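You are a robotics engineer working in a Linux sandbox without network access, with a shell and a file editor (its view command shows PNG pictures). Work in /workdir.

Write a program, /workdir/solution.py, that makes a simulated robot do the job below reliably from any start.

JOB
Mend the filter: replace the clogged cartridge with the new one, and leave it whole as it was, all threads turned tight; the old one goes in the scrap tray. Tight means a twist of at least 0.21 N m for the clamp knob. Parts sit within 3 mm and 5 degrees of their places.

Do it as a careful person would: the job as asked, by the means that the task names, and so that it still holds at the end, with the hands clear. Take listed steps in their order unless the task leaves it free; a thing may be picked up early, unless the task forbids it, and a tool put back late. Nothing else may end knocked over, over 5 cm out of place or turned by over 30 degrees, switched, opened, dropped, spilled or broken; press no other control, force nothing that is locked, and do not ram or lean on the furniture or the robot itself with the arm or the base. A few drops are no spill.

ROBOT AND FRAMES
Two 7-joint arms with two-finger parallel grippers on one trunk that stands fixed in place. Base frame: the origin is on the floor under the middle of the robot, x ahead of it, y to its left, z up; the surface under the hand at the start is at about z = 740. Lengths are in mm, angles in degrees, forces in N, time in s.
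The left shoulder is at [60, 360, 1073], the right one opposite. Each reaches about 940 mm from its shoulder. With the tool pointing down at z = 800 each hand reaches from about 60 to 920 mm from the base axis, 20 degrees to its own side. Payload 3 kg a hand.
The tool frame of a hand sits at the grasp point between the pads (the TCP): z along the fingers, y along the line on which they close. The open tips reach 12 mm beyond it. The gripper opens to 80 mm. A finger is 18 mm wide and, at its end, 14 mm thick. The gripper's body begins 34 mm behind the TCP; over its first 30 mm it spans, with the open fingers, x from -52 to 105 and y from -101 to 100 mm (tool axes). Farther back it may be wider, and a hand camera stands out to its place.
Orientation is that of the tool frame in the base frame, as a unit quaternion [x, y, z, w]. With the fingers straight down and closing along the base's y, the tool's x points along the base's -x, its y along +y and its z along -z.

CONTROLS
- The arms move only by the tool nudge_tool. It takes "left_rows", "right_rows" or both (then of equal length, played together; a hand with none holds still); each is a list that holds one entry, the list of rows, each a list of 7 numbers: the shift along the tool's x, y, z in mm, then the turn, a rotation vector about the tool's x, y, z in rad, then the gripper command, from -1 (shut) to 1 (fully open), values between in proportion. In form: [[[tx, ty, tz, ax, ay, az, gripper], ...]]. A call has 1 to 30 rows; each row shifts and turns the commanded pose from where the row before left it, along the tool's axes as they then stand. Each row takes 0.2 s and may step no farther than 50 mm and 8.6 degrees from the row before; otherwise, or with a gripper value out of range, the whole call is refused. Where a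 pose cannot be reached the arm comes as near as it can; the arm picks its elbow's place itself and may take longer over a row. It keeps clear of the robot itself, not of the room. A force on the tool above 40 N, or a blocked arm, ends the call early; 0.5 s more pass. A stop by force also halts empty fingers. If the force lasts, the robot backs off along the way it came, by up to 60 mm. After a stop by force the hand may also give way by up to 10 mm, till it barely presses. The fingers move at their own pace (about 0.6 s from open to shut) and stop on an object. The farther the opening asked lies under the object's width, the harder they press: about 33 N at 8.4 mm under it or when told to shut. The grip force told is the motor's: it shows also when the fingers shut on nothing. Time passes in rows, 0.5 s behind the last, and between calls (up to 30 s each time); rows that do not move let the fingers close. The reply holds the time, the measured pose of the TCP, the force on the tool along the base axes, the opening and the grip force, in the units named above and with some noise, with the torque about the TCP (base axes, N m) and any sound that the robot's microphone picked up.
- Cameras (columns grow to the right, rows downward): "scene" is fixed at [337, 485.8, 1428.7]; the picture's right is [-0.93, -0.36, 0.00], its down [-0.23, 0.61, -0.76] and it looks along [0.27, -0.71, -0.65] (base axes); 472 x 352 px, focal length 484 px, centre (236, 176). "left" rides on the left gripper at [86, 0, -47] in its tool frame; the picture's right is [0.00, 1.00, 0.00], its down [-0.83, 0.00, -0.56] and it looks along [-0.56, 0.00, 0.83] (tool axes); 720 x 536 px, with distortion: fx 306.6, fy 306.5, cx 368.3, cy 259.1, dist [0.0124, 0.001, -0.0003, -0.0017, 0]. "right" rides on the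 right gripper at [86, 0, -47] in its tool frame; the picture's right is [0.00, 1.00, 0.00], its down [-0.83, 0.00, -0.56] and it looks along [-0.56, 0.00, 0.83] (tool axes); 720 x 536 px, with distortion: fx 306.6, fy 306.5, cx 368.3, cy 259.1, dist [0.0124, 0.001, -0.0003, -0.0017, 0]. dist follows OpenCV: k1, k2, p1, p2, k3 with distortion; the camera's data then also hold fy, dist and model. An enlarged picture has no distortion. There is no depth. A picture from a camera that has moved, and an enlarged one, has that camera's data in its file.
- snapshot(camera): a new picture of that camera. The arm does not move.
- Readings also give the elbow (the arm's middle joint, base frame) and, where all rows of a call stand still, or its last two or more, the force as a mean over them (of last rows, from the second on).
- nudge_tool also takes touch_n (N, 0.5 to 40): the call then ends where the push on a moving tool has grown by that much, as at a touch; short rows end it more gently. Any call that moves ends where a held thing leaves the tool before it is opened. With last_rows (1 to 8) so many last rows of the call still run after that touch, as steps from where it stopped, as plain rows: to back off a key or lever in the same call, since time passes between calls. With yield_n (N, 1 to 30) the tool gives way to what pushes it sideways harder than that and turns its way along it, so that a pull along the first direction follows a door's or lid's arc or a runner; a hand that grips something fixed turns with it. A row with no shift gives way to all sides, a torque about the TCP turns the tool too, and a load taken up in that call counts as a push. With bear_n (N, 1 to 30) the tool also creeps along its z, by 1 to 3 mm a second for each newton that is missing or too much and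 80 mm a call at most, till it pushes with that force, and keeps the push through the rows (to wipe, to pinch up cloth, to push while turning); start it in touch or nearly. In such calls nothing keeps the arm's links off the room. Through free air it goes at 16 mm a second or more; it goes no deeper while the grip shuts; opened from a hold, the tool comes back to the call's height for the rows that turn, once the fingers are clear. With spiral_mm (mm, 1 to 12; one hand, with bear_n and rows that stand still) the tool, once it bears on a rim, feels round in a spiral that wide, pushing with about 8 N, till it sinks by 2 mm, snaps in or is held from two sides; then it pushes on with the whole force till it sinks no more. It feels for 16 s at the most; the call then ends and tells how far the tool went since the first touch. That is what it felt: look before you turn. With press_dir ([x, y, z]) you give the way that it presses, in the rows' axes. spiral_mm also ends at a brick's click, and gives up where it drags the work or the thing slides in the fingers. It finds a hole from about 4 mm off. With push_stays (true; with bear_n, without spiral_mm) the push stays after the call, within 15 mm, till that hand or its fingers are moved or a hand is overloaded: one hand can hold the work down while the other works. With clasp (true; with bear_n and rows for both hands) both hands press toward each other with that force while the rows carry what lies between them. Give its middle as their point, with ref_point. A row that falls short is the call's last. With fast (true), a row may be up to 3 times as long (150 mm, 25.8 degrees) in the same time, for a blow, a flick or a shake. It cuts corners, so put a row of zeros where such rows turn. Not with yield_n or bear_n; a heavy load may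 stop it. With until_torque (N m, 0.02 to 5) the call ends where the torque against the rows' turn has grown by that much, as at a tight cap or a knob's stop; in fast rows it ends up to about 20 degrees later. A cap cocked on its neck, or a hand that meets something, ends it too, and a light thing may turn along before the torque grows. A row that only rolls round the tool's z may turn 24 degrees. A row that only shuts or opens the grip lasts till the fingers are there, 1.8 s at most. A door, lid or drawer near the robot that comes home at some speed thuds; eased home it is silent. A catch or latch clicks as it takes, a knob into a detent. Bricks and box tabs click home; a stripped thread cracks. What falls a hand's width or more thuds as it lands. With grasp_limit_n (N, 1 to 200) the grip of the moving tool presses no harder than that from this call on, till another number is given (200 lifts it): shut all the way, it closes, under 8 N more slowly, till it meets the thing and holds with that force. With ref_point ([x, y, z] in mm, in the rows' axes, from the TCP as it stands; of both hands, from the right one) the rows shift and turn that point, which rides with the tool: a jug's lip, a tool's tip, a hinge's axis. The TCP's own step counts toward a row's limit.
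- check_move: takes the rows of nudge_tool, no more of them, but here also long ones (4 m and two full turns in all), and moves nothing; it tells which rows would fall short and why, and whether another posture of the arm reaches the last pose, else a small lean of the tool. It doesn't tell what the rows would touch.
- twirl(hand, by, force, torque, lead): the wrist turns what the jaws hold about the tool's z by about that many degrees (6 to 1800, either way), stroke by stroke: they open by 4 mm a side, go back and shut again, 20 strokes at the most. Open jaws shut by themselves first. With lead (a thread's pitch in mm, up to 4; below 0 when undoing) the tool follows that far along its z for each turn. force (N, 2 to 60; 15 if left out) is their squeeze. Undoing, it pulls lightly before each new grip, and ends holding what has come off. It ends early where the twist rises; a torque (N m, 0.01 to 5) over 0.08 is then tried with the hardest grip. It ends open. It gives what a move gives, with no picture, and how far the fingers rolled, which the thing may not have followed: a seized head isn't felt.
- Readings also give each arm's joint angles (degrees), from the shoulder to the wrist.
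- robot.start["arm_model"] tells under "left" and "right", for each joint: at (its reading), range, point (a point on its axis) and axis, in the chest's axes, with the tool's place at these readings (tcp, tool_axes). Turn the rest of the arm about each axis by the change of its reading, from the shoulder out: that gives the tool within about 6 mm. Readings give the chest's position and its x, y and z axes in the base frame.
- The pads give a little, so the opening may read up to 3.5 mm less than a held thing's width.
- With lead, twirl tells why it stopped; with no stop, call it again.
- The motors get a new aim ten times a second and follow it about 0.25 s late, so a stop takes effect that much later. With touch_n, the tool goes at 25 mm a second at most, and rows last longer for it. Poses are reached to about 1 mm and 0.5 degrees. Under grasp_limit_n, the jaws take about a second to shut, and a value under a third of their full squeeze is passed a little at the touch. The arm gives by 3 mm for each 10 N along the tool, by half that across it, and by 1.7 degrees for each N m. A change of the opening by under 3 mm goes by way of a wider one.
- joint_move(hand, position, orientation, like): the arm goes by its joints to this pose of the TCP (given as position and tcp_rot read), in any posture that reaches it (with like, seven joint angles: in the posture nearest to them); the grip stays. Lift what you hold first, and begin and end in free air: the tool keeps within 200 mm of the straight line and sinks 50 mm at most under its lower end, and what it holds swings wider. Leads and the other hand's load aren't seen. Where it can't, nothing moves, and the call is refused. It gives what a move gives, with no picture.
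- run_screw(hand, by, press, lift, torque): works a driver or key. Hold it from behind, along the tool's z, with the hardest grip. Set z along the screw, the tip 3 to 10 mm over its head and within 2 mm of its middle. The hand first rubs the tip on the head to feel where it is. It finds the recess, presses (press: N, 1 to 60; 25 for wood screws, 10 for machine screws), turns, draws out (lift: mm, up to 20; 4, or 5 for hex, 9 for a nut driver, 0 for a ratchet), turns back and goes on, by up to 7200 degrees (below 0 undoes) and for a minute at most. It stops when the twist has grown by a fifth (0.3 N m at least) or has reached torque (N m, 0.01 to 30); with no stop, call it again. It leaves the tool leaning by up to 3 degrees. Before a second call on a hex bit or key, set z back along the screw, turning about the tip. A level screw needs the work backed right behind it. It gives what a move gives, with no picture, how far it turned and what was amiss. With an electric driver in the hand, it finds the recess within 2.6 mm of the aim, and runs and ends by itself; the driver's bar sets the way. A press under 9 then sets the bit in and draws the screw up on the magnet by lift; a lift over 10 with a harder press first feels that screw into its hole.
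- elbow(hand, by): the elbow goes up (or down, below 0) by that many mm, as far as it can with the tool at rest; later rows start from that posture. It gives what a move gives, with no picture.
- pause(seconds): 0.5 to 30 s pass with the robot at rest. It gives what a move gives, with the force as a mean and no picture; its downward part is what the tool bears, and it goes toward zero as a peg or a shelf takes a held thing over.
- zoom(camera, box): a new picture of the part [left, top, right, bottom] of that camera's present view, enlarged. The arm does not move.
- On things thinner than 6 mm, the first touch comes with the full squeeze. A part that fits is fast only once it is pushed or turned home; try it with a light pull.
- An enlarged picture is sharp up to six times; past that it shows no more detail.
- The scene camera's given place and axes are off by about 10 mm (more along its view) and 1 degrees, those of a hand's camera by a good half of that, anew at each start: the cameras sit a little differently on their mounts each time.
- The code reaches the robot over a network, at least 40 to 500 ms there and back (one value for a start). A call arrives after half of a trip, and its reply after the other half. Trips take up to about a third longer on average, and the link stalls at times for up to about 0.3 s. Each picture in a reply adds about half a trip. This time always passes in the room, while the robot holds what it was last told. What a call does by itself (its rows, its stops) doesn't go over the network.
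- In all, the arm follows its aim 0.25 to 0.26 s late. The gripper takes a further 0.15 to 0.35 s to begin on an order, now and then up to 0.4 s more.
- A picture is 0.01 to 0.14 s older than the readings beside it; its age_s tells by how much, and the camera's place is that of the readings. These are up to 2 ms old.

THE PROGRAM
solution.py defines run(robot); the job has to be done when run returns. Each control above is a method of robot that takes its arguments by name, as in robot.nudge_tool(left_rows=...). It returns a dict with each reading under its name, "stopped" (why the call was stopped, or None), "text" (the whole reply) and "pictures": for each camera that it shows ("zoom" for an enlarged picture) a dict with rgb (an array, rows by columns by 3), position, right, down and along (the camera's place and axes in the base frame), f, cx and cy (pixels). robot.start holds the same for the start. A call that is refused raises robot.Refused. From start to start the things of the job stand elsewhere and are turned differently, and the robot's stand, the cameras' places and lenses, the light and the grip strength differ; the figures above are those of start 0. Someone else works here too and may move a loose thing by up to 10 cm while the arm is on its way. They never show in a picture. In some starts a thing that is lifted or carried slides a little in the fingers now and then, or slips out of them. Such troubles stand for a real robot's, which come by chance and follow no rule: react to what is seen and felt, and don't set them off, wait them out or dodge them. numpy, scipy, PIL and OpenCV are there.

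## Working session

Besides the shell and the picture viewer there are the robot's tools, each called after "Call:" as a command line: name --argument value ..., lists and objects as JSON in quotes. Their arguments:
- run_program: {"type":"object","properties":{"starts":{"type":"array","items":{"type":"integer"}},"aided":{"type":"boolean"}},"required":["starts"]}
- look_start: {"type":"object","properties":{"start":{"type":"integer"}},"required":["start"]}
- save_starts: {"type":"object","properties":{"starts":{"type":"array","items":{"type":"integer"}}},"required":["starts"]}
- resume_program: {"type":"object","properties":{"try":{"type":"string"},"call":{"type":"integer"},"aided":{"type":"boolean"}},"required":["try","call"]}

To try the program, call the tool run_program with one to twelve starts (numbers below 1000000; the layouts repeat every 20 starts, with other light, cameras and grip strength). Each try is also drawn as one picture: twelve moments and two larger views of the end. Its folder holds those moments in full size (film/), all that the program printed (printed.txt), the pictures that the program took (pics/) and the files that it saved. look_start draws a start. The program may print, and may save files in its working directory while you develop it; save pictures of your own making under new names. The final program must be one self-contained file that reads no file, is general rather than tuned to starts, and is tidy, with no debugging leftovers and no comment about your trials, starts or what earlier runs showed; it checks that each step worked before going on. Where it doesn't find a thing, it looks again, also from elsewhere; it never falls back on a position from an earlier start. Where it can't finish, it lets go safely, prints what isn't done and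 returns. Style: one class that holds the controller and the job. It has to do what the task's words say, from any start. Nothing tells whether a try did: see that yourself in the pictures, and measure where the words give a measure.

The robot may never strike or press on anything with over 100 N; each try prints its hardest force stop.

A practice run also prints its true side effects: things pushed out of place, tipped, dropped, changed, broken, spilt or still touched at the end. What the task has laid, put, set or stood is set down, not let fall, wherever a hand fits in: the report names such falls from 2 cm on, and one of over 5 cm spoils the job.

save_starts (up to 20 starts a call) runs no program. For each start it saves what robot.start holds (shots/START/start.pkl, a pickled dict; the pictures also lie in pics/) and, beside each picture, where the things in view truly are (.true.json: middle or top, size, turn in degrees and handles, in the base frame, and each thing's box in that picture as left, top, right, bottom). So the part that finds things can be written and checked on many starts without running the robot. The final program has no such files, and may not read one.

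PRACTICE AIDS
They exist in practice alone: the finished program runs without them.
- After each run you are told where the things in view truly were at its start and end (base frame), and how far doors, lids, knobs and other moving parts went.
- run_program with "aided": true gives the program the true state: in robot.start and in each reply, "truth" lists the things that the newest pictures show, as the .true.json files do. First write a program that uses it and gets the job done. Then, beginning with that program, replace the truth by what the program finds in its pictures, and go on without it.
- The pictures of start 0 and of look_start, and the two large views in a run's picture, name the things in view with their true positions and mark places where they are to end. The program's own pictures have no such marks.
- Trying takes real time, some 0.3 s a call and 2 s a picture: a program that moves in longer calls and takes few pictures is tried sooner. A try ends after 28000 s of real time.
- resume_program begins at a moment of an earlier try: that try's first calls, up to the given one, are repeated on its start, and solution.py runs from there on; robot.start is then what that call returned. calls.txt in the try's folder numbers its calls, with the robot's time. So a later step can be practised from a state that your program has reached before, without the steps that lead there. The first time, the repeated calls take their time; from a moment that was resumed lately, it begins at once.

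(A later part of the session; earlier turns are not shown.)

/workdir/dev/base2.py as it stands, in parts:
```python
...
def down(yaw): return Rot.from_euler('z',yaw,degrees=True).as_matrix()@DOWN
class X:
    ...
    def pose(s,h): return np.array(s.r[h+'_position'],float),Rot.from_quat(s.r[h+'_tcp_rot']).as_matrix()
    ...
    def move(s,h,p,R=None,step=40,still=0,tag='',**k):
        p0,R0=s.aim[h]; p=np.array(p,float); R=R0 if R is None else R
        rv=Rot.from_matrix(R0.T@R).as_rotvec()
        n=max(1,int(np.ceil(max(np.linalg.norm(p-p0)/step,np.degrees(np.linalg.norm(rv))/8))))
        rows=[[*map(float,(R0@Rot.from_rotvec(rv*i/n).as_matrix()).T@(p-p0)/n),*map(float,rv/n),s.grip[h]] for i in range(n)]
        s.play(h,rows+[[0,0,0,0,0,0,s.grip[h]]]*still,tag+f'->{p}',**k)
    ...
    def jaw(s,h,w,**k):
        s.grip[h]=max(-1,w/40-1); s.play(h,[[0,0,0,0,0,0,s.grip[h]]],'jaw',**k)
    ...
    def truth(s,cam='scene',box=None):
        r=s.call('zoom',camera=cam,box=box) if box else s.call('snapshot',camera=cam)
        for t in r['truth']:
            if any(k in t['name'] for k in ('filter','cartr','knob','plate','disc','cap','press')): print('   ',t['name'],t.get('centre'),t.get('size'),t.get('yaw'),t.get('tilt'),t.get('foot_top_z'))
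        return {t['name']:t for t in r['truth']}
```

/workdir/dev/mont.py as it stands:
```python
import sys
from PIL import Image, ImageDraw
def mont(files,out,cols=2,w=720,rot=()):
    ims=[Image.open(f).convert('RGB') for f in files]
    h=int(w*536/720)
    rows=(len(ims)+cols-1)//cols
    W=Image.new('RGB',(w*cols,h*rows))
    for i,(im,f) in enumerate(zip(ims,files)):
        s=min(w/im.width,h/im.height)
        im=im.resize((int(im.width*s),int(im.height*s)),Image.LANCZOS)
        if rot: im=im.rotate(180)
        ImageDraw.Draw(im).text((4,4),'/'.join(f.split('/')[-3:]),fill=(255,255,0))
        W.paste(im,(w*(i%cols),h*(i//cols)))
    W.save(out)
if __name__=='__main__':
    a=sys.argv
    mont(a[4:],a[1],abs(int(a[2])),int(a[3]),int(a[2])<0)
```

```bash
cd /workdir; for d in $(ls -d runs/* | tail -1); do echo $d; cut -c1-200 $d/printed.txt | grep -v "new cart\|^jaw\|^roll240"| head -90; python3 dev/mont.py dev/m.png -3 640 $(ls $d/pics/*zoom*.png | tail -6);  python3 dev/mont.py dev/m2.png 3 640 $(ls $d/pics/*right*.png); done
```

```text
runs/010_start0
->[ 600.  250. 1090.] t 3.2 l [ 601.1  248.7 1090.1] rv [ -0.1   0.1 -90.1] F [0.5, -0.8, -0.1] T [-0.02, 0.0, 0.0] w 80.3 0.1 j7 -78.6 
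->[625. 130. 945.] t 5.5 l [624.6 128.2 945.6] rv [-48.1   0.  -90. ] F [-0.4, -0.1, 0.0] T [0.03, -0.03, 0.01] w 80.3 0.0 j7 -123.0 
->[636. -99. 940.] t 8.3 r [634.5 -99.6 940. ] rv [ -0.3   0.3 -67.2] F [-1.0, 0.1, 0.5] T [0.01, -0.03, 0.04] w 80.3 0.0 j7 95.3 
->[636. -99. 903.] t 11.9 r [635.6 -99.7 902.6] rv [ -0.2   0.1 -66.9] F [0.1, 0.5, 0.0] T [-0.01, -0.02, 0.0] w 43.8 0.1 j7 95.6 
roll-240 t 18.4 r [635.5 -99.2 903.1] rv [  0.1  -0.2 173.1] F [-5.0, -1.6, 17.6] T [-0.06, 0.15, 0.03] w 31.7 33.1 j7 -126.6 
->[636.   -99.   903.67] t 22.1 r [635.9 -99.9 896.5] rv [ -0.1   0.2 173. ] F [-0.4, -0.8, 0.4] T [0.0, 0.0, 0.0] w 43.7 0.0 j7 -126.5 
roll-240 t 32.2 r [ 636.9 -100.   897.6] rv [ -0.1   0.  172.9] F [-2.3, -2.1, 6.1] T [0.1, -0.08, 0.0] w 31.9 32.5 j7 -127.9 
->[636.   -99.   904.33] t 35.6 r [635.7 -98.2 900.9] rv [ -0.    0.  172.9] F [-0.7, 0.8, 0.1] T [0.0, -0.02, 0.0] w 43.9 0.0 j7 -127.9 
roll-240 t 45.7 r [634.7 -96.6 902.3] rv [  0.2  -0.  173.3] F [1.1, 3.1, 6.1] T [0.06, -0.08, -0.01] w 32.2 33.4 j7 -130.0 
->[636. -99. 905.] t 49.1 r [ 636.4 -101.4  901.5] rv [ -0.1   0.5 172.8] F [0.2, -0.3, -0.1] T [0.0, -0.05, -0.03] w 44.1 0.0 j7 -130.1 
    filter base [635.0, -95.0, 817.0] [90.0, 90.0, 155.0] -91.0 0 [740.0, 895.0]
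    filter hood [635.0, -95.0, 839.0] [58.0, 58.0, 88.0] -91.0 0 [795.0, 883.0]
    clamp knob [635.0, -95.0, 899.0] [33.0, 33.0, 28.0] -118.0 0 [885.0, 913.0]
roll-240 t 59.8 r [ 637.3 -102.3  902.6] rv [ -0.3   0.  172.5] F [0.4, -3.8, 6.8] T [-0.03, -0.12, 0.0] w 31.5 32.5 j7 -130.7 
->[636.   -99.   905.67] t 63.6 r [634.6 -98.7 902.9] rv [  0.2   0.2 172.9] F [0.6, -1.4, 1.6] T [-0.01, 0.01, -0.01] w 44.1 1.4 j7 -131.1 
roll-240 t 73.5 r [634.8 -98.  902.6] rv [ -0.3   0.2 173.3] F [-2.7, -1.5, 5.9] T [-0.28, -0.02, 0.0] w 32.2 32.6 j7 -131.8 
->[636.   -99.   906.33] t 76.8 r [635.5 -97.8 903.5] rv [  0.3  -0.  172.8] F [0.4, 0.0, -0.6] T [0.03, -0.01, 0.01] w 43.7 0.0 j7 -131.6 
roll-240 t 86.7 r [635.7 -97.7 903.6] rv [  0.2  -0.  172.9] F [1.0, 2.1, 7.3] T [-0.06, 0.06, 0.0] w 31.9 33.2 j7 -132.3 
->[636. -99. 907.] t 90.0 r [ 635.5 -100.2  903.7] rv [  0.2  -0.  172.8] F [-0.5, -0.1, 0.2] T [-0.02, 0.0, 0.0] w 43.9 0.1 j7 -132.4 
    filter base [635.0, -98.0, 817.0] [90.0, 90.0, 155.0] -75.0 0 [740.0, 895.0]
    filter hood [635.0, -97.0, 839.0] [58.0, 58.0, 88.0] -74.0 0 [795.0, 883.0]
    clamp knob [635.0, -98.0, 901.0] [33.0, 33.0, 28.0] -178.0 0 [887.0, 915.0]
roll-240 t 100.8 r [ 636.7 -101.2  904. ] rv [ -0.   -0.1 172.9] F [-0.4, -2.1, 4.8] T [0.07, 0.04, 0.02] w 32.5 33.4 j7 -132.8 
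->[636.   -99.   907.67] t 104.5 r [636.6 -98.4 905.9] rv [  0.1  -0.  172.9] F [-0.6, 0.0, -0.3] T [0.0, 0.0, 0.01] w 43.9 0.2 j7 -132.7 
roll-240 t 113.9 r [635.1 -95.5 906.5] rv [  0.5   0.1 173.1] F [0.6, 4.5, 6.4] T [0.22, 0.04, -0.04] w 31.8 32.7 j7 -133.2 
->[636.   -99.   908.33] t 117.5 r [ 636.  -101.5  905.3] rv [ -0.   -0.2 172.7] F [0.1, 2.2, 1.0] T [0.05, -0.01, -0.01] w 44.0 1.1 j7 -132.9 
roll-240 t 127.6 r [636.1 -99.8 904.9] rv [  0.4  -0.3 172.7] F [0.8, 4.7, 6.7] T [0.28, -0.01, 0.02] w 31.7 34.1 j7 -133.3 
->[636. -99. 909.] t 131.2 r [ 635.4 -100.6  906.2] rv [ -0.8   0.3 173.1] F [-0.7, 0.4, 0.2] T [-0.01, -0.02, -0.01] w 44.0 0.0 j7 -133.3 
    filter base [632.0, -99.0, 817.0] [90.0, 90.0, 155.0] -75.0 0 [740.0, 895.0]
    filter hood [631.0, -100.0, 839.0] [58.0, 58.0, 88.0] -76.0 0 [795.0, 883.0]
    clamp knob [632.0, -99.0, 903.0] [33.0, 33.0, 28.0] 134.0 0 [889.0, 917.0]
roll-240 t 142.0 r [ 635.2 -100.5  906.4] rv [ -0.7   0.3 173. ] F [-1.7, -2.6, 7.7] T [-0.04, -0.1, 0.0] w 32.1 32.8 j7 -133.4 
->[636.   -99.   909.67] t 145.7 r [635.8 -98.7 906.1] rv [ -0.   0. 173.] F [0.5, 0.1, 0.0] T [-0.01, -0.02, -0.02] w 43.9 0.0 j7 -133.4 
roll-240 t 155.6 r [637.6 -97.5 906.4] rv [ -0.   -0.2 173.3] F [1.3, 2.5, 7.1] T [-0.02, 0.11, -0.01] w 31.5 33.3 j7 -133.7 
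->[636.   -99.   910.33] t 158.9 r [ 635.  -101.4  905.5] rv [ -0.2   0.1 172.9] F [-0.7, -1.2, -0.3] T [-0.01, 0.02, 0.01] w 44.0 0.1 j7 -133.5 
roll-240 t 168.8 r [ 635.  -101.9  906.8] rv [ -0.5   0.  172.9] F [-1.2, -3.5, 7.5] T [-0.07, -0.05, -0.06] w 32.2 32.4 j7 -133.4 
->[ 635.  -101.9  926.8] t 172.1 r [ 634.3 -100.7  923.7] rv [ -0.2   0.1 172.9] F [-0.1, -0.1, -0.27] T [0.02, 0.01, -0.02] w 32.2 32.8 j7 -134.3 
    filter base [638.0, -106.0, 817.0] [90.0, 90.0, 155.0] -31.0 0 [740.0, 895.0]
    filter hood [638.0, -105.0, 839.0] [58.0, 58.0, 88.0] -31.0 0 [795.0, 883.0]
    clamp knob [639.0, -101.0, 921.0] [33.0, 33.0, 28.0] 126.0 1 [906.0, 935.0]
roll173 t 175.9 r [ 635.6 -101.2  924.6] rv [-0.   0.5  0.5] F [1.1, 0.4, -0.5] T [0.01, 0.0, -0.02] w 32.2 32.9 j7 26.6 
    filter base [638.0, -106.0, 817.0] [90.0, 90.0, 155.0] -31.0 0 [740.0, 895.0]
    filter hood [638.0, -105.0, 839.0] [58.0, 58.0, 88.0] -31.0 0 [795.0, 883.0]
    clamp knob [631.0, -101.0, 921.0] [33.0, 33.0, 28.0] -47.0 1 [907.0, 936.0]
->[530. -90. 950.] t 179.2 r [531.6 -91.8 947.4] rv [0.3 0.2 0.1] F [0.3, -1.0, -0.8] T [0.0, 0.0, 0.01] w 32.2 33.1 j7 30.8 
->[530. -90. 775.] t 181.3 r [530.6 -86.  772.1] rv [0.3 0.1 0.1] F [0.3, 0.1, -0.6] T [-0.02, 0.02, -0.04] w 32.2 33.3 j7 36.0 
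->[530. -90. 750.] t 184.4 r [529.8 -87.5 757.1] rv [0.3 0.2 0.1] F [0.2, 0.3, -0.2] T [-0.03, 0.02, -0.02] w 32.2 32.8 j7 36.2 ["stopped in row 10 (right hand): the force on the tool changed by as mu
->[530. -90. 950.] t 189.1 r [529.7 -91.6 945.5] rv [0.3 0.2 0.1] F [-0.5, 0.4, -0.4] T [0.02, 0.01, 0.01] w 79.5 0.1 j7 30.9 
    filter base [638.0, -106.0, 817.0] [90.0, 90.0, 155.0] -31.0 0 [740.0, 895.0]
    filter hood [638.0, -105.0, 839.0] [58.0, 58.0, 88.0] -31.0 0 [795.0, 883.0]
    clamp knob [525.0, -87.0, 754.0] [33.0, 33.0, 28.0] -47.0 0 [740.0, 768.0]
->[ 638. -105.  930.] t 191.7 r [ 639.8 -108.3  926.3] rv [-0.   0.   0.1] F [0.4, -0.6, -0.5] T [0.01, 0.02, 0.0] w 79.5 0.0 j7 26.2 
    filter base [638.0, -106.0, 817.0] [90.0, 90.0, 155.0] -31.0 0 [740.0, 895.0]
    pressure plate [638.0, -106.0, 866.0] [43.0, 43.0, 22.0] -31.0 0 [855.0, 877.0]
    filter hood [638.0, -105.0, 839.0] [58.0, 58.0, 88.0] -31.0 0 [795.0, 883.0]
    clamp knob [525.0, -87.0, 754.0] [33.0, 33.0, 28.0] -47.0 0 [740.0, 768.0]
->[ 638. -105.  868.] t 194.6 r [ 636.9 -106.3  867.2] rv [ 0.  -0.2  0.1] F [-0.1, -0.5, 0.7] T [0.02, -0.03, 0.03] w 79.5 0.0 j7 27.3 
    filter base [638.0, -106.0, 817.0] [90.0, 90.0, 155.0] -31.0 0 [740.0, 895.0]
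    filter hood [638.0, -106.0, 839.0] [58.0, 58.0, 88.0] -31.0 0 [795.0, 883.0]
    clamp knob [525.0, -87.0, 754.0] [33.0, 33.0, 28.0] -47.0 0 [740.0, 768.0]
->[ 638. -105.  873.] t 200.5 r [ 636.8 -106.3  872.4] rv [ 0.  -0.1  0.1] F [0.19, 0.2, -1.54] T [0.01, 0.0, -0.03] w 56.9 33.0 j7 27.1 
->[ 638. -105.  885.] t 203.1 r [ 637.3 -107.   884. ] rv [ 0.  -0.1  0.1] F [-0.08, -0.18, -1.64] T [0.01, 0.01, 0.0] w 56.9 32.8 j7 26.9 
->[ 638. -105.  985.] t 207.0 r [ 636.1 -106.2  983.9] rv [ 0.  -0.1  0.1] F [-0.05, -0.17, -1.27] T [0.03, 0.0, -0.03] w 56.9 32.6 j7 25.9 
    filter base [638.0, -106.0, 817.0] [90.0, 90.0, 155.0] -31.0 0 [740.0, 895.0]
    pressure plate [638.0, -106.0, 866.0] [43.0, 43.0, 22.0] -31.0 0 [855.0, 877.0]
    filter hood [638.0, -106.0, 957.0] [58.0, 58.0, 88.0] -31.0 0 [913.0, 1001.0]
    clamp knob [525.0, -87.0, 754.0] [33.0, 33.0, 28.0] -47.0 0 [740.0, 768.0]
    clogged cartridge [638.0, -106.0, 825.0] [42.0, 42.0, 60.0] -31.0 0 [795.0, 855.0]
    filter base [638.0, -106.0, 817.0] [90.0, 90.0, 155.0] -31.0 0 [740.0, 895.0]
    pressure plate [638.0, -106.0, 866.0] [43.0, 43.0, 22.0] -31.0 0 [855.0, 877.0]
    filter hood [638.0, -106.0, 957.0] [58.0, 58.0, 88.0] -31.0 0 [913.0, 1001.0]
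    clamp knob [525.0, -87.0, 754.0] [33.0, 33.0, 28.0] -47.0 0 [740.0, 768.0]
    clogged cartridge [638.0, -106.0, 825.0] [42.0, 42.0, 60.0] -31.0 0 [795.0, 855.0]
->[540.  10. 985.] t 210.5 r [539.1   6.6 986.2] rv [ 0.1 -0.  -0.1] F [0.6, -0.2, -0.9] T [0.03, 0.02, 0.02] w 56.9 33.3 j7 40.2 
    filter base [638.0, -106.0, 817.0] [90.0, 90.0, 155.0] -31.0 0 [740.0, 895.0]
    pressure plate [638.0, -106.0, 866.0] [43.0, 43.0, 22.0] -31.0 0 [855.0, 877.0]
    filter hood [541.0, 7.0, 959.0] [58.0, 58.0, 88.0] -32.0 0 [915.0, 1003.0]
    clamp knob [525.0, -87.0, 754.0] [33.0, 33.0, 28.0] -47.0 0 [740.0, 768.0]
    clogged cartridge [638.0, -106.0, 825.0] [42.0, 42.0, 60.0] -31.0 0 [795.0, 855.0]
->[540.  10. 830.] t 213.2 r [537.4  11.  829.8] rv [ 0.1 -0.1  0. ] F [0.2, 0.0, -0.8] T [0.02, -0.04, -0.01] w 56.9 32.8 j7 43.9 
->[540.  10. 805.] t 216.9 r [541.2  10.  810.9] rv [0.1 0.  0. ] F [0.3, -0.7, -0.5] T [-0.05, -0.06, 0.01] w 56.9 33.0 j7 44.0 ["stopped in row 13 (right hand): the force on the tool changed by as m
->[540.  10. 950.] t 220.4 r [538.9  10.3 949.6] rv [ 0.1 -0.1  0. ] F [0.5, -0.1, -0.8] T [-0.02, 0.0, -0.02] w 79.9 0.1 j7 41.2 
->[ 638. -105.  930.] t 222.2 r [ 634.2 -105.1  928.2] rv [0.2 0.1 0.1] F [-0.6, 0.8, 0.0] T [0.0, -0.01, 0.0] w 79.9 0.1 j7 26.4 
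    filter base [638.0, -106.0, 817.0] [90.0, 90.0, 155.0] -31.0 0 [740.0, 895.0]
    pressure plate [638.0, -106.0, 866.0] [43.0, 43.0, 22.0] -31.0 0 [855.0, 877.0]
    filter hood [542.0, 9.0, 784.0] [58.0, 58.0, 88.0] -32.0 0 [740.0, 828.0]
    clamp knob [525.0, -87.0, 754.0] [33.0, 33.0, 28.0] -47.0 0 [740.0, 768.0]
    clogged cartridge [638.0, -106.0, 825.0] [42.0, 42.0, 60.0] -31.0 0 [795.0, 855.0]
    filter base [638.0, -106.0, 817.0] [90.0, 90.0, 155.0] -31.0 0 [740.0, 895.0]
    pressure plate [638.0, -106.0, 866.0] [43.0, 43.0, 22.0] -31.0 0 [855.0, 877.0]
```

View /workdir/dev/m.png

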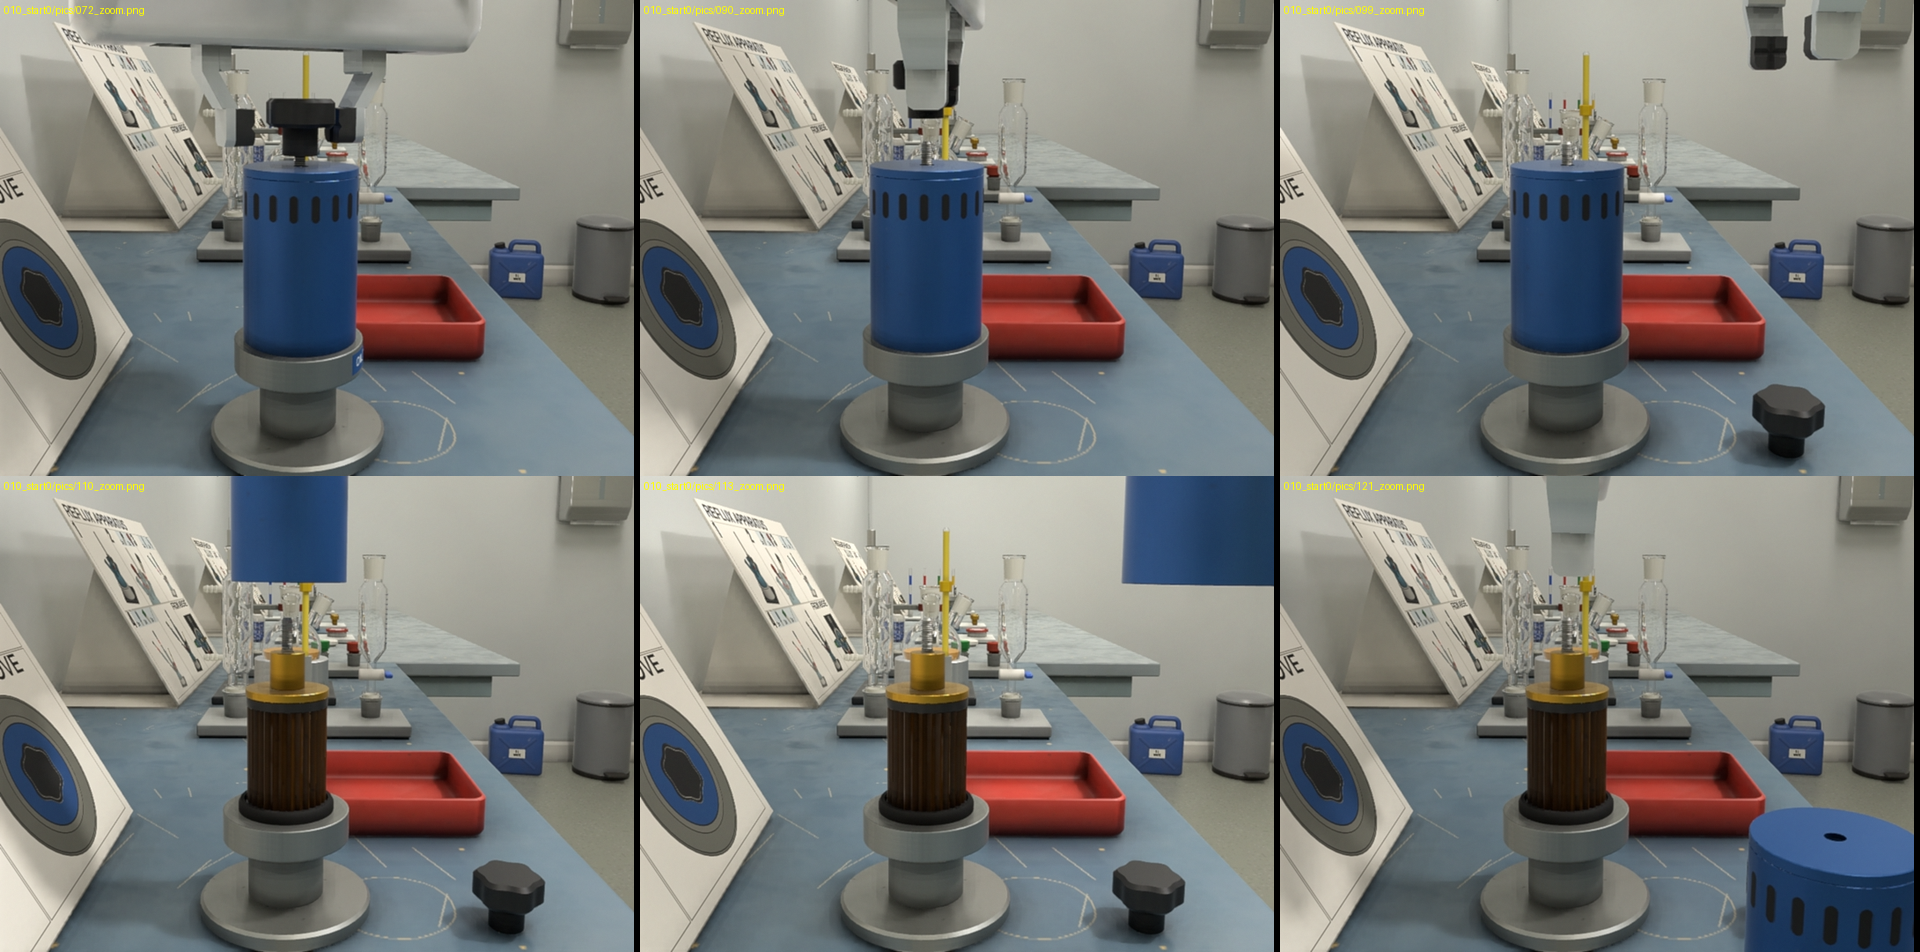

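View /workdir/dev/m2.png

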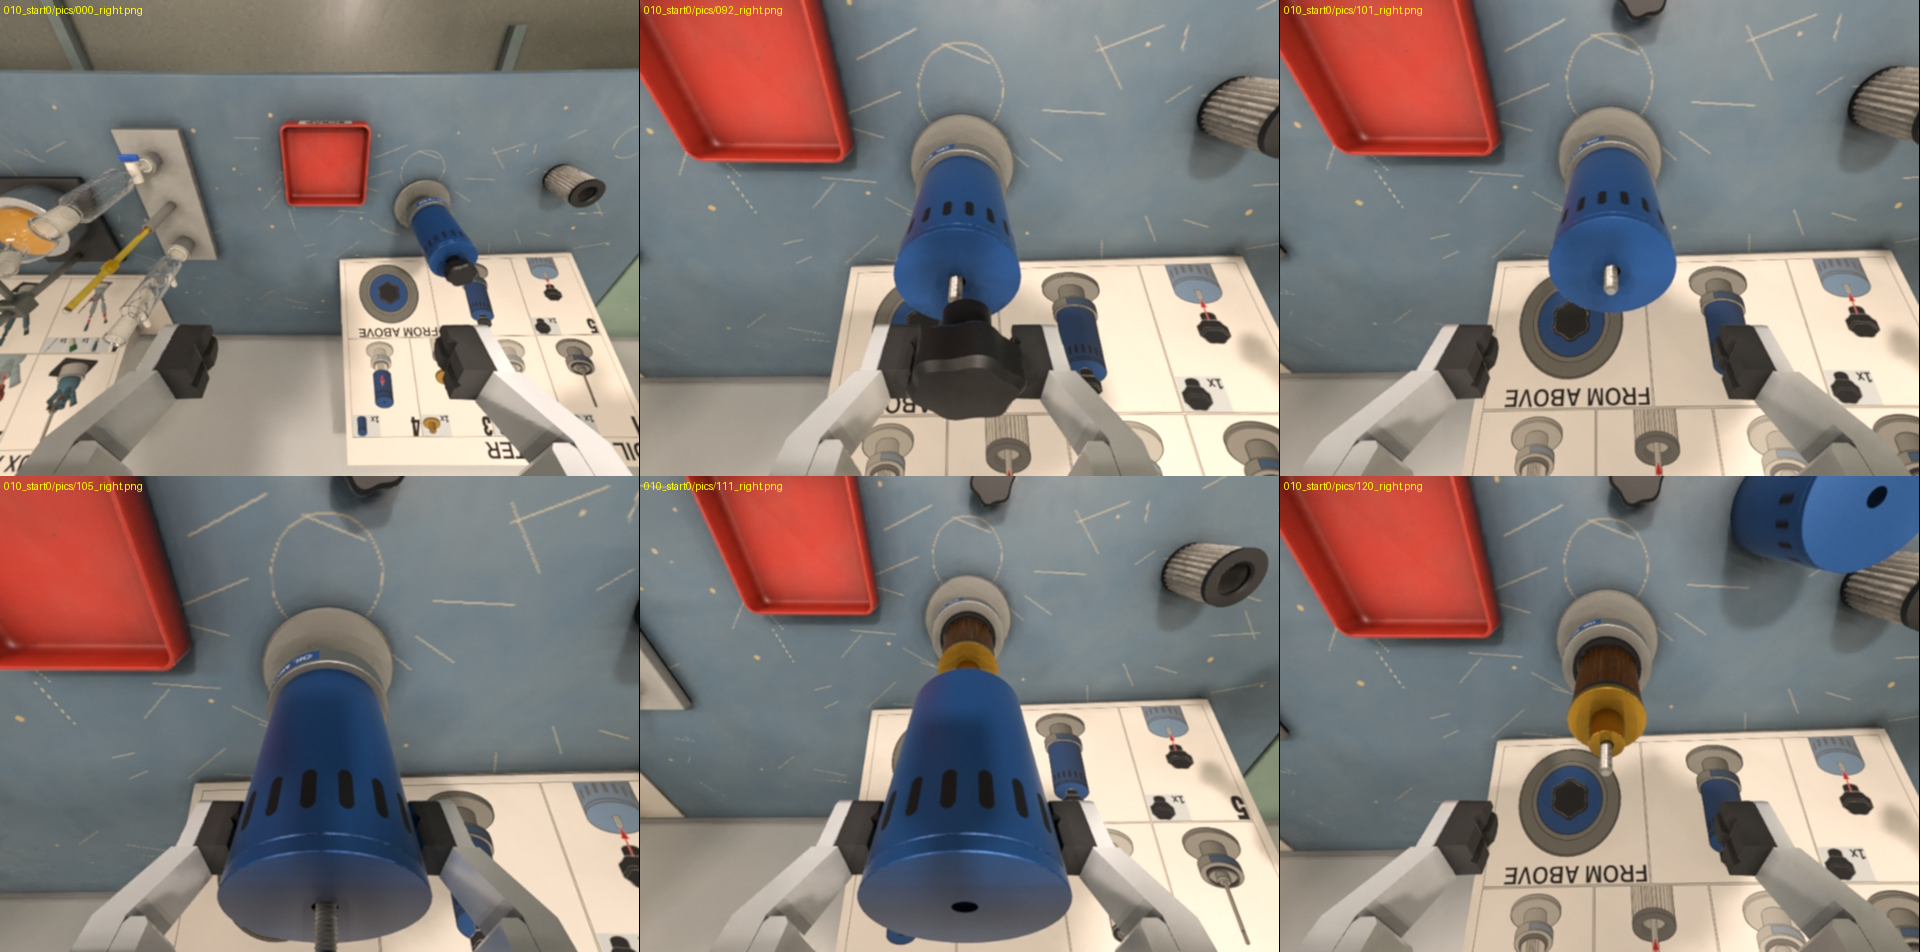

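```bash
cd /workdir; cat dev/base2.py > solution.py; cat >> solution.py <<'E'
def run(robot):
    x=X(robot); h='right'
    def side(): return x.truth('left',[268,140,468,290])
    T=side(); c=T['filter base']['centre']
    x.move(h,[c[0],c[1],930],down(0),still=3); x.jaw(h,40)
    x.move(h,[c[0],c[1],872],step=8,still=2)
    x.jaw(h,0); side(); x.truth(h)
    x.move(h,[c[0],c[1],925],step=5,still=4); side(); x.truth(h)
    x.move(h,[700,-180,925])
    x.move(h,[700,-180,770])
    x.move(h,[700,-180,745],step=2,touch_n=3)
    x.jaw(h,50); x.move(h,[700,-180,930]); x.truth(h)
    x.move(h,[660,-190,930])
    x.jaw(h,0); x.move(h,[660,-190,765]); x.move(h,[660,-190,740],step=1,touch_n=3); x.move(h,[660,-190,930])
    x.jaw(h,60)
    T=side(); c=T['filter base']['centre']
    x.move(h,[c[0],c[1],930],still=3); x.truth(h)
    x.move(h,[c[0],c[1],870],step=8)
    x.move(h,[c[0],c[1],850],step=1,touch_n=3); side()
    p,R=x.pose(h)
    x.move(h,[c[0],c[1],p[2]+1]); x.jaw(h,0); side(); x.truth(h)
    x.move(h,[c[0],c[1],p[2]+6],step=1,still=4); side()
    x.move(h,[c[0],c[1],975],step=8,still=4); side(); x.truth(h)
    x.move(h,[565,-255,975]); x.truth(h)
    x.move(h,[565,-255,825]); x.move(h,[565,-255,795],step=2,touch_n=3)
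    x.jaw(h,70); x.move(h,[565,-255,950]); x.truth(h)
    x.move(h,[c[0],c[1],930],still=3); x.truth(h); x.truth(h,[290,80,450,330]); x.truth('left',[328,130,408,190]); x.truth('left',[308,200,428,290])
E
```

```text
(no output)
```

Call:
resume_program --try "010_start0" --call 94 --aided true

```text
start 0: the program ran to its end; ended at 296 s after 49 calls; force stops 1, the hardest at 40 N; side effects: none; picture: runs/011_start0/film.png
truly, at the start (base frame, mm): filter base middle [636.0, -99.0, 817.0], turned -97.0 degrees; new cartridge middle [590.0, 101.0, 770.0], turned 17.0 degrees; filter hood middle [636.0, -99.0, 839.0], turned -97.0 degrees; clamp knob middle [636.0, -99.0, 897.0], turned -97.0 degrees; scrap top [565.0, -255.0, 744.0], turned -90.0 degrees; dropping funnel middle [552.0, -500.0, 846.0], turned -90.0 degrees; scrap tray middle [565.0, -255.0, 754.0], turned -90.0 degrees; yellow thermometer middle [630.0, -500.0, 861.0], turned -90.0 degrees; bulb condenser middle [716.0, -500.0, 850.0], turned -90.0 degrees; glassware holder middle [630.0, -500.0, 782.0], turned -90.0 degrees; leaflet middle [840.0, -16.0, 873.0], turned -88.0 degrees
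truly, at the end (base frame, mm): filter base middle [635.0, -106.0, 817.0], turned -144.0 degrees; new cartridge middle [590.0, 101.0, 770.0], turned 17.0 degrees; pressure plate middle [701.0, -181.0, 751.0], turned -143.0 degrees; filter hood middle [539.0, 9.0, 784.0], turned -144.0 degrees; clamp knob middle [530.0, -88.0, 754.0], turned -115.0 degrees; clogged cartridge middle [565.0, -254.0, 774.0], turned -143.0 degrees; scrap top [565.0, -255.0, 744.0], turned -90.0 degrees; leaflet middle [840.0, -16.0, 873.0], turned -88.0 degrees; scrap tray middle [565.0, -255.0, 754.0], turned -90.0 degrees; yellow thermometer middle [630.0, -500.0, 861.0], turned -90.0 degrees; dropping funnel middle [552.0, -500.0, 846.0], turned -90.0 degrees; bulb condenser middle [716.0, -500.0, 850.0], turned -90.0 degrees; glassware holder middle [630.0, -500.0, 782.0], turned -90.0 degrees
00.0]
    pressure plate [701.0, -181.0, 751.0] [43.0, 43.0, 22.0] -143.0 0 [740.0, 762.0]
    filter hood [539.0, 9.0, 784.0] [58.0, 58.0, 88.0] -144.0 0 [740.0, 828.0]
    clamp knob [530.0, -88.0, 754.0] [33.0, 33.0, 28.0] -115.0 0 [740.0, 768.0]
    clogged cartridge [565.0, -254.0, 774.0] [42.0, 42.0, 60.0] -143.0 0 [744.0, 804.0]
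->[ 635. -106.  930.] t 292.8 r [ 633.  -108.   931.6] rv [ 0.2 -0.3 -0.1] F [0.31, 0.44, -0.13] T [0.0, -0.01, 0.03] w 70.6 0.1 j7 26.2 ['stops so far: 1, the hardest at 40 N']
    filter base [635.0, -106.0, 817.0] [90.0, 90.0, 155.0] -144.0 0 [740.0, 895.0]
    new cartridge [590.0, 101.0, 770.0] [42.0, 42.0, 60.0] 17.0 0 [740.0, 800.0]
    pressure plate [701.0, -181.0, 751.0] [43.0, 43.0, 22.0] -143.0 0 [740.0, 762.0]
    filter hood [539.0, 9.0, 784.0] [58.0, 58.0, 88.0] -144.0 0 [740.0, 828.0]
    clamp knob [530.0, -88.0, 754.0] [33.0, 33.0, 28.0] -115.0 0 [740.0, 768.0]
    clogged cartridge [565.0, -254.0, 774.0] [42.0, 42.0, 60.0] -143.0 0 [744.0, 804.0]
    filter base [635.0, -106.0, 817.0] [90.0, 90.0, 155.0] -144.0 0 [740.0, 895.0]
    new cartridge [590.0, 101.0, 770.0] [42.0, 42.0, 60.0] 17.0 0 [740.0, 800.0]
    pressure plate [701.0, -181.0, 751.0] [43.0, 43.0, 22.0] -143.0 0 [740.0, 762.0]
    filter hood [539.0, 9.0, 784.0] [58.0, 58.0, 88.0] -144.0 0 [740.0, 828.0]
    clamp knob [530.0, -88.0, 754.0] [33.0, 33.0, 28.0] -115.0 0 [740.0, 768.0]
    clogged cartridge [565.0, -254.0, 774.0] [42.0, 42.0, 60.0] -143.0 0 [744.0, 804.0]
    filter base [635.0, -106.0, 817.0] [90.0, 90.0, 155.0] -144.0 0 [740.0, 895.0]
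    new cartridge [590.0, 101.0, 770.0] [42.0, 42.0, 60.0] 17.0 0 [740.0, 800.0]
    pressure plate [701.0, -181.0, 751.0] [43.0, 43.0, 22.0] -143.0 0 [740.0, 762.0]
    filter hood [539.0, 9.0, 784.0] [58.0, 58.0, 88.0] -144.0 0 [740.0, 828.0]
    clamp knob [530.0, -88.0, 754.0] [33.0, 33.0, 28.0] -115.0 0 [740.0, 768.0]
    clogged cartridge [565.0, -254.0, 774.0] [42.0, 42.0, 60.0] -143.0 0 [744.0, 804.0]
    filter base [635.0, -106.0, 817.0] [90.0, 90.0, 155.0] -144.0 0 [740.0, 895.0]
    new cartridge [590.0, 101.0, 770.0] [42.0, 42.0, 60.0] 17.0 0 [740.0, 800.0]
    pressure plate [701.0, -181.0, 751.0] [43.0, 43.0, 22.0] -143.0 0 [740.0, 762.0]
    filter hood [539.0, 9.0, 784.0] [58.0, 58.0, 88.0] -144.0 0 [740.0, 828.0]
    clamp knob [530.0, -88.0, 754.0] [33.0, 33.0, 28.0] -115.0 0 [740.0, 768.0]
    clogged cartridge [565.0, -254.0, 774.0] [42.0, 42.0, 60.0] -143.0 0 [744.0, 804.0]
```

```bash
cd /workdir; for d in $(ls -d runs/* | tail -1); do echo $d; cut -c1-180 $d/printed.txt | grep -v "new cart\|knob\|hood"| head -60; python3 dev/mont.py dev/m.png -4 480 $(ls $d/pics/*zoom*.png | tail -12);  python3 dev/mont.py dev/m2.png 4 480 $(ls $d/pics/*right*.png | tail -8); done
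```

```text
runs/011_start0
    filter base [635.0, -106.0, 817.0] [90.0, 90.0, 155.0] -144.0 0 [740.0, 895.0]
    pressure plate [635.0, -107.0, 866.0] [43.0, 43.0, 22.0] -144.0 0 [855.0, 877.0]
    clogged cartridge [635.0, -107.0, 825.0] [42.0, 42.0, 60.0] -144.0 0 [795.0, 855.0]
->[ 635. -106.  930.] t 216.5 r [ 633.6 -106.2  930.9] rv [-0.  -0.1  0. ] F [0.02, -0.13, 0.02] T [0.01, -0.02, -0.02] w 80.3 0.1 j7 26.7 
jaw t 218.2 r [ 633.5 -106.2  930.8] rv [-0.  -0.1  0. ] F [-0.24, 0.21, 0.21] T [0.0, -0.01, 0.0] w 40.1 0.0 j7 26.7 
->[ 635. -106.  872.] t 221.3 r [ 635.2 -106.4  875.1] rv [-0.  -0.1  0. ] F [0.29, 0.07, 0.14] T [-0.01, 0.0, 0.01] w 40.1 0.1 j7 27.3 
jaw t 223.2 r [ 635.2 -106.4  875. ] rv [-0.  -0.1  0. ] F [-0.17, 0.03, -0.04] T [-0.03, -0.01, 0.01] w 17.3 33.2 j7 27.2 
    filter base [635.0, -106.0, 817.0] [90.0, 90.0, 155.0] -144.0 0 [740.0, 895.0]
    pressure plate [635.0, -106.0, 866.0] [43.0, 43.0, 22.0] -144.0 0 [855.0, 878.0]
    clogged cartridge [635.0, -107.0, 825.0] [42.0, 42.0, 60.0] -144.0 0 [795.0, 855.0]
    filter base [635.0, -106.0, 817.0] [90.0, 90.0, 155.0] -144.0 0 [740.0, 895.0]
    pressure plate [635.0, -106.0, 866.0] [43.0, 43.0, 22.0] -144.0 0 [855.0, 878.0]
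    clogged cartridge [635.0, -107.0, 825.0] [42.0, 42.0, 60.0] -144.0 0 [795.0, 855.0]
->[ 635. -106.  925.] t 228.8 r [ 636.9 -105.8  926.8] rv [-0.  -0.1  0. ] F [0.29, 0.07, -0.82] T [0.02, -0.02, 0.0] w 17.3 33.2 j7 26.6 
    filter base [635.0, -106.0, 817.0] [90.0, 90.0, 155.0] -144.0 0 [740.0, 895.0]
    pressure plate [637.0, -106.0, 918.0] [43.0, 43.0, 22.0] -144.0 0 [907.0, 929.0]
    clogged cartridge [635.0, -107.0, 825.0] [42.0, 42.0, 60.0] -144.0 0 [795.0, 855.0]
    filter base [635.0, -106.0, 817.0] [90.0, 90.0, 155.0] -144.0 0 [740.0, 895.0]
    pressure plate [637.0, -106.0, 918.0] [43.0, 43.0, 22.0] -144.0 0 [907.0, 929.0]
    clogged cartridge [635.0, -107.0, 825.0] [42.0, 42.0, 60.0] -144.0 0 [795.0, 855.0]
->[ 700. -180.  925.] t 232.2 r [ 699.8 -178.6  926.5] rv [-0.  -0.1  0. ] F [-0.9, 0.9, -1.1] T [-0.01, -0.01, 0.01] w 17.3 32.5 j7 18.0 
->[ 700. -180.  770.] t 234.0 r [ 702.6 -179.9  773.3] rv [-0.  -0.2  0. ] F [0.1, 0.0, -0.2] T [-0.02, -0.03, 0.02] w 17.3 32.9 j7 18.8 
->[ 700. -180.  745.] t 236.9 r [ 701.2 -180.8  760.2] rv [-0.  -0.1  0. ] F [0.1, 0.4, -0.4] T [0.0, -0.02, -0.02] w 17.3 32.9 j7 18.8 ["stopped in row 9 (right hand): the force o
jaw t 238.7 r [ 701.2 -180.8  760.2] rv [-0.  -0.1  0. ] F [-0.03, -0.03, -0.03] T [0.01, -0.01, -0.01] w 50.0 0.2 j7 18.8 
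->[ 700. -180.  930.] t 240.7 r [ 702.2 -178.4  930.8] rv [-0.  -0.1  0. ] F [-0.5, -0.5, 0.1] T [0.0, 0.01, -0.01] w 50.0 0.0 j7 17.9 
    filter base [635.0, -106.0, 817.0] [90.0, 90.0, 155.0] -144.0 0 [740.0, 895.0]
    pressure plate [701.0, -181.0, 751.0] [43.0, 43.0, 22.0] -143.0 0 [740.0, 762.0]
    clogged cartridge [635.0, -107.0, 825.0] [42.0, 42.0, 60.0] -144.0 0 [795.0, 855.0]
->[ 660. -190.  930.] t 243.0 r [ 661.3 -188.5  931.5] rv [-0.  -0.2 -0.1] F [0.4, 0.0, 0.0] T [0.0, 0.03, -0.01] w 50.0 0.1 j7 17.9 
jaw t 244.9 r [ 661.4 -188.3  931.4] rv [-0.  -0.1  0. ] F [-0.16, -0.18, 0.22] T [0.0, 0.0, -0.02] w 0.0 25.6 j7 17.9 
->[ 660. -190.  765.] t 247.0 r [ 662.5 -191.2  820.1] rv [ 0.3 -0.2  0. ] F [0.1, -1.1, 4.9] T [0.24, 0.01, 0.05] w 0.0 0.1 j7 18.2 ['stops so far: 1, the hardest at 40 N', 'stopp
->[ 660. -190.  740.] t 248.7 r [ 661.6 -190.9  819.9] rv [ 0.6 -0.3  0. ] F [0.3, -0.2, 1.3] T [0.08, -0.01, -0.01] w 0.0 0.1 j7 18.0 ['stops so far: 1, the hardest at 40 N', "sto
->[ 660. -190.  930.] t 250.4 r [ 659.5 -190.7  931.7] rv [ 0.3 -0.2  0. ] F [1.1, -0.5, -0.7] T [0.02, 0.04, -0.01] w 0.0 0.1 j7 17.4 ['stops so far: 1, the hardest at 40 N']
jaw t 252.6 r [ 660.  -189.2  932.5] rv [ 0.3 -0.2  0. ] F [-0.13, 0.25, 0.01] T [-0.04, 0.0, 0.02] w 59.6 0.1 j7 17.5 ['stops so far: 1, the hardest at 40 N']
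    filter base [635.0, -106.0, 817.0] [90.0, 90.0, 155.0] -144.0 0 [740.0, 895.0]
    pressure plate [701.0, -181.0, 751.0] [43.0, 43.0, 22.0] -143.0 0 [740.0, 762.0]
    clogged cartridge [635.0, -106.0, 825.0] [42.0, 42.0, 60.0] -143.0 0 [795.0, 855.0]
->[ 635. -106.  930.] t 255.6 r [ 636.2 -107.4  929.6] rv [ 0.2 -0.3 -0.1] F [0.0, 0.37, -0.11] T [0.01, 0.01, -0.02] w 59.6 0.1 j7 26.2 ['stops so far: 1, the hardest at 40 N']
    filter base [635.0, -106.0, 817.0] [90.0, 90.0, 155.0] -144.0 0 [740.0, 895.0]
    pressure plate [701.0, -181.0, 751.0] [43.0, 43.0, 22.0] -143.0 0 [740.0, 762.0]
    clogged cartridge [635.0, -106.0, 825.0] [42.0, 42.0, 60.0] -143.0 0 [795.0, 855.0]
->[ 635. -106.  870.] t 259.0 r [ 635.9 -106.8  869.2] rv [ 0.2 -0.3 -0.1] F [-0.6, -0.6, -0.1] T [-0.03, -0.01, 0.04] w 59.6 0.1 j7 26.9 ['stops so far: 1, the hardest at 40 N']
->[ 635. -106.  850.] t 262.3 r [ 636.4 -106.7  860.8] rv [ 0.2 -0.3 -0.1] F [0.2, -0.4, -0.4] T [-0.02, -0.04, 0.03] w 59.6 0.2 j7 27.0 ['stops so far: 1, the hardest at 40 N', "s
    filter base [635.0, -106.0, 817.0] [90.0, 90.0, 155.0] -144.0 0 [740.0, 895.0]
    pressure plate [701.0, -181.0, 751.0] [43.0, 43.0, 22.0] -143.0 0 [740.0, 762.0]
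    clogged cartridge [635.0, -106.0, 825.0] [42.0, 42.0, 60.0] -143.0 0 [795.0, 855.0]
->[ 635.  -106.   861.8] t 264.2 r [ 635.2 -106.2  861.9] rv [ 0.2 -0.3 -0.1] F [-0.4, -0.1, -0.6] T [-0.02, -0.03, -0.02] w 59.6 0.0 j7 27.1 ['stops so far: 1, the hardest at 40 N
jaw t 266.4 r [ 635.2 -106.3  861.6] rv [ 0.2 -0.3 -0.1] F [0.12, -0.01, 0.04] T [0.0, 0.02, 0.01] w 40.5 33.0 j7 27.1 ['stops so far: 1, the hardest at 40 N']
    filter base [635.0, -106.0, 817.0] [90.0, 90.0, 155.0] -144.0 0 [740.0, 895.0]
    pressure plate [701.0, -181.0, 751.0] [43.0, 43.0, 22.0] -143.0 0 [740.0, 762.0]
    clogged cartridge [635.0, -106.0, 825.0] [42.0, 42.0, 60.0] -143.0 0 [795.0, 855.0]
    filter base [635.0, -106.0, 817.0] [90.0, 90.0, 155.0] -144.0 0 [740.0, 895.0]
    pressure plate [701.0, -181.0, 751.0] [43.0, 43.0, 22.0] -143.0 0 [740.0, 762.0]
    clogged cartridge [635.0, -106.0, 825.0] [42.0, 42.0, 60.0] -143.0 0 [795.0, 855.0]
->[ 635.  -106.   866.8] t 270.9 r [ 634.8 -105.7  867.2] rv [ 0.2 -0.3 -0.1] F [0.07, -0.27, 0.0] T [-0.01, 0.01, 0.02] w 40.5 32.7 j7 27.1 ['stops so far: 1, the hardest at 40 N'
    filter base [635.0, -106.0, 817.0] [90.0, 90.0, 155.0] -144.0 0 [740.0, 895.0]
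    pressure plate [701.0, -181.0, 751.0] [43.0, 43.0, 22.0] -143.0 0 [740.0, 762.0]
    clogged cartridge [635.0, -106.0, 831.0] [42.0, 42.0, 60.0] -143.0 0 [801.0, 861.0]
->[ 635. -106.  975.] t 276.2 r [ 634.  -105.6  974.8] rv [ 0.2 -0.2 -0.1] F [-0.09, 0.04, -0.29] T [-0.02, 0.04, 0.01] w 40.5 33.3 j7 25.9 ['stops so far: 1, the hardest at 40 N']
    filter base [635.0, -106.0, 817.0] [90.0, 90.0, 155.0] -144.0 0 [740.0, 895.0]
```

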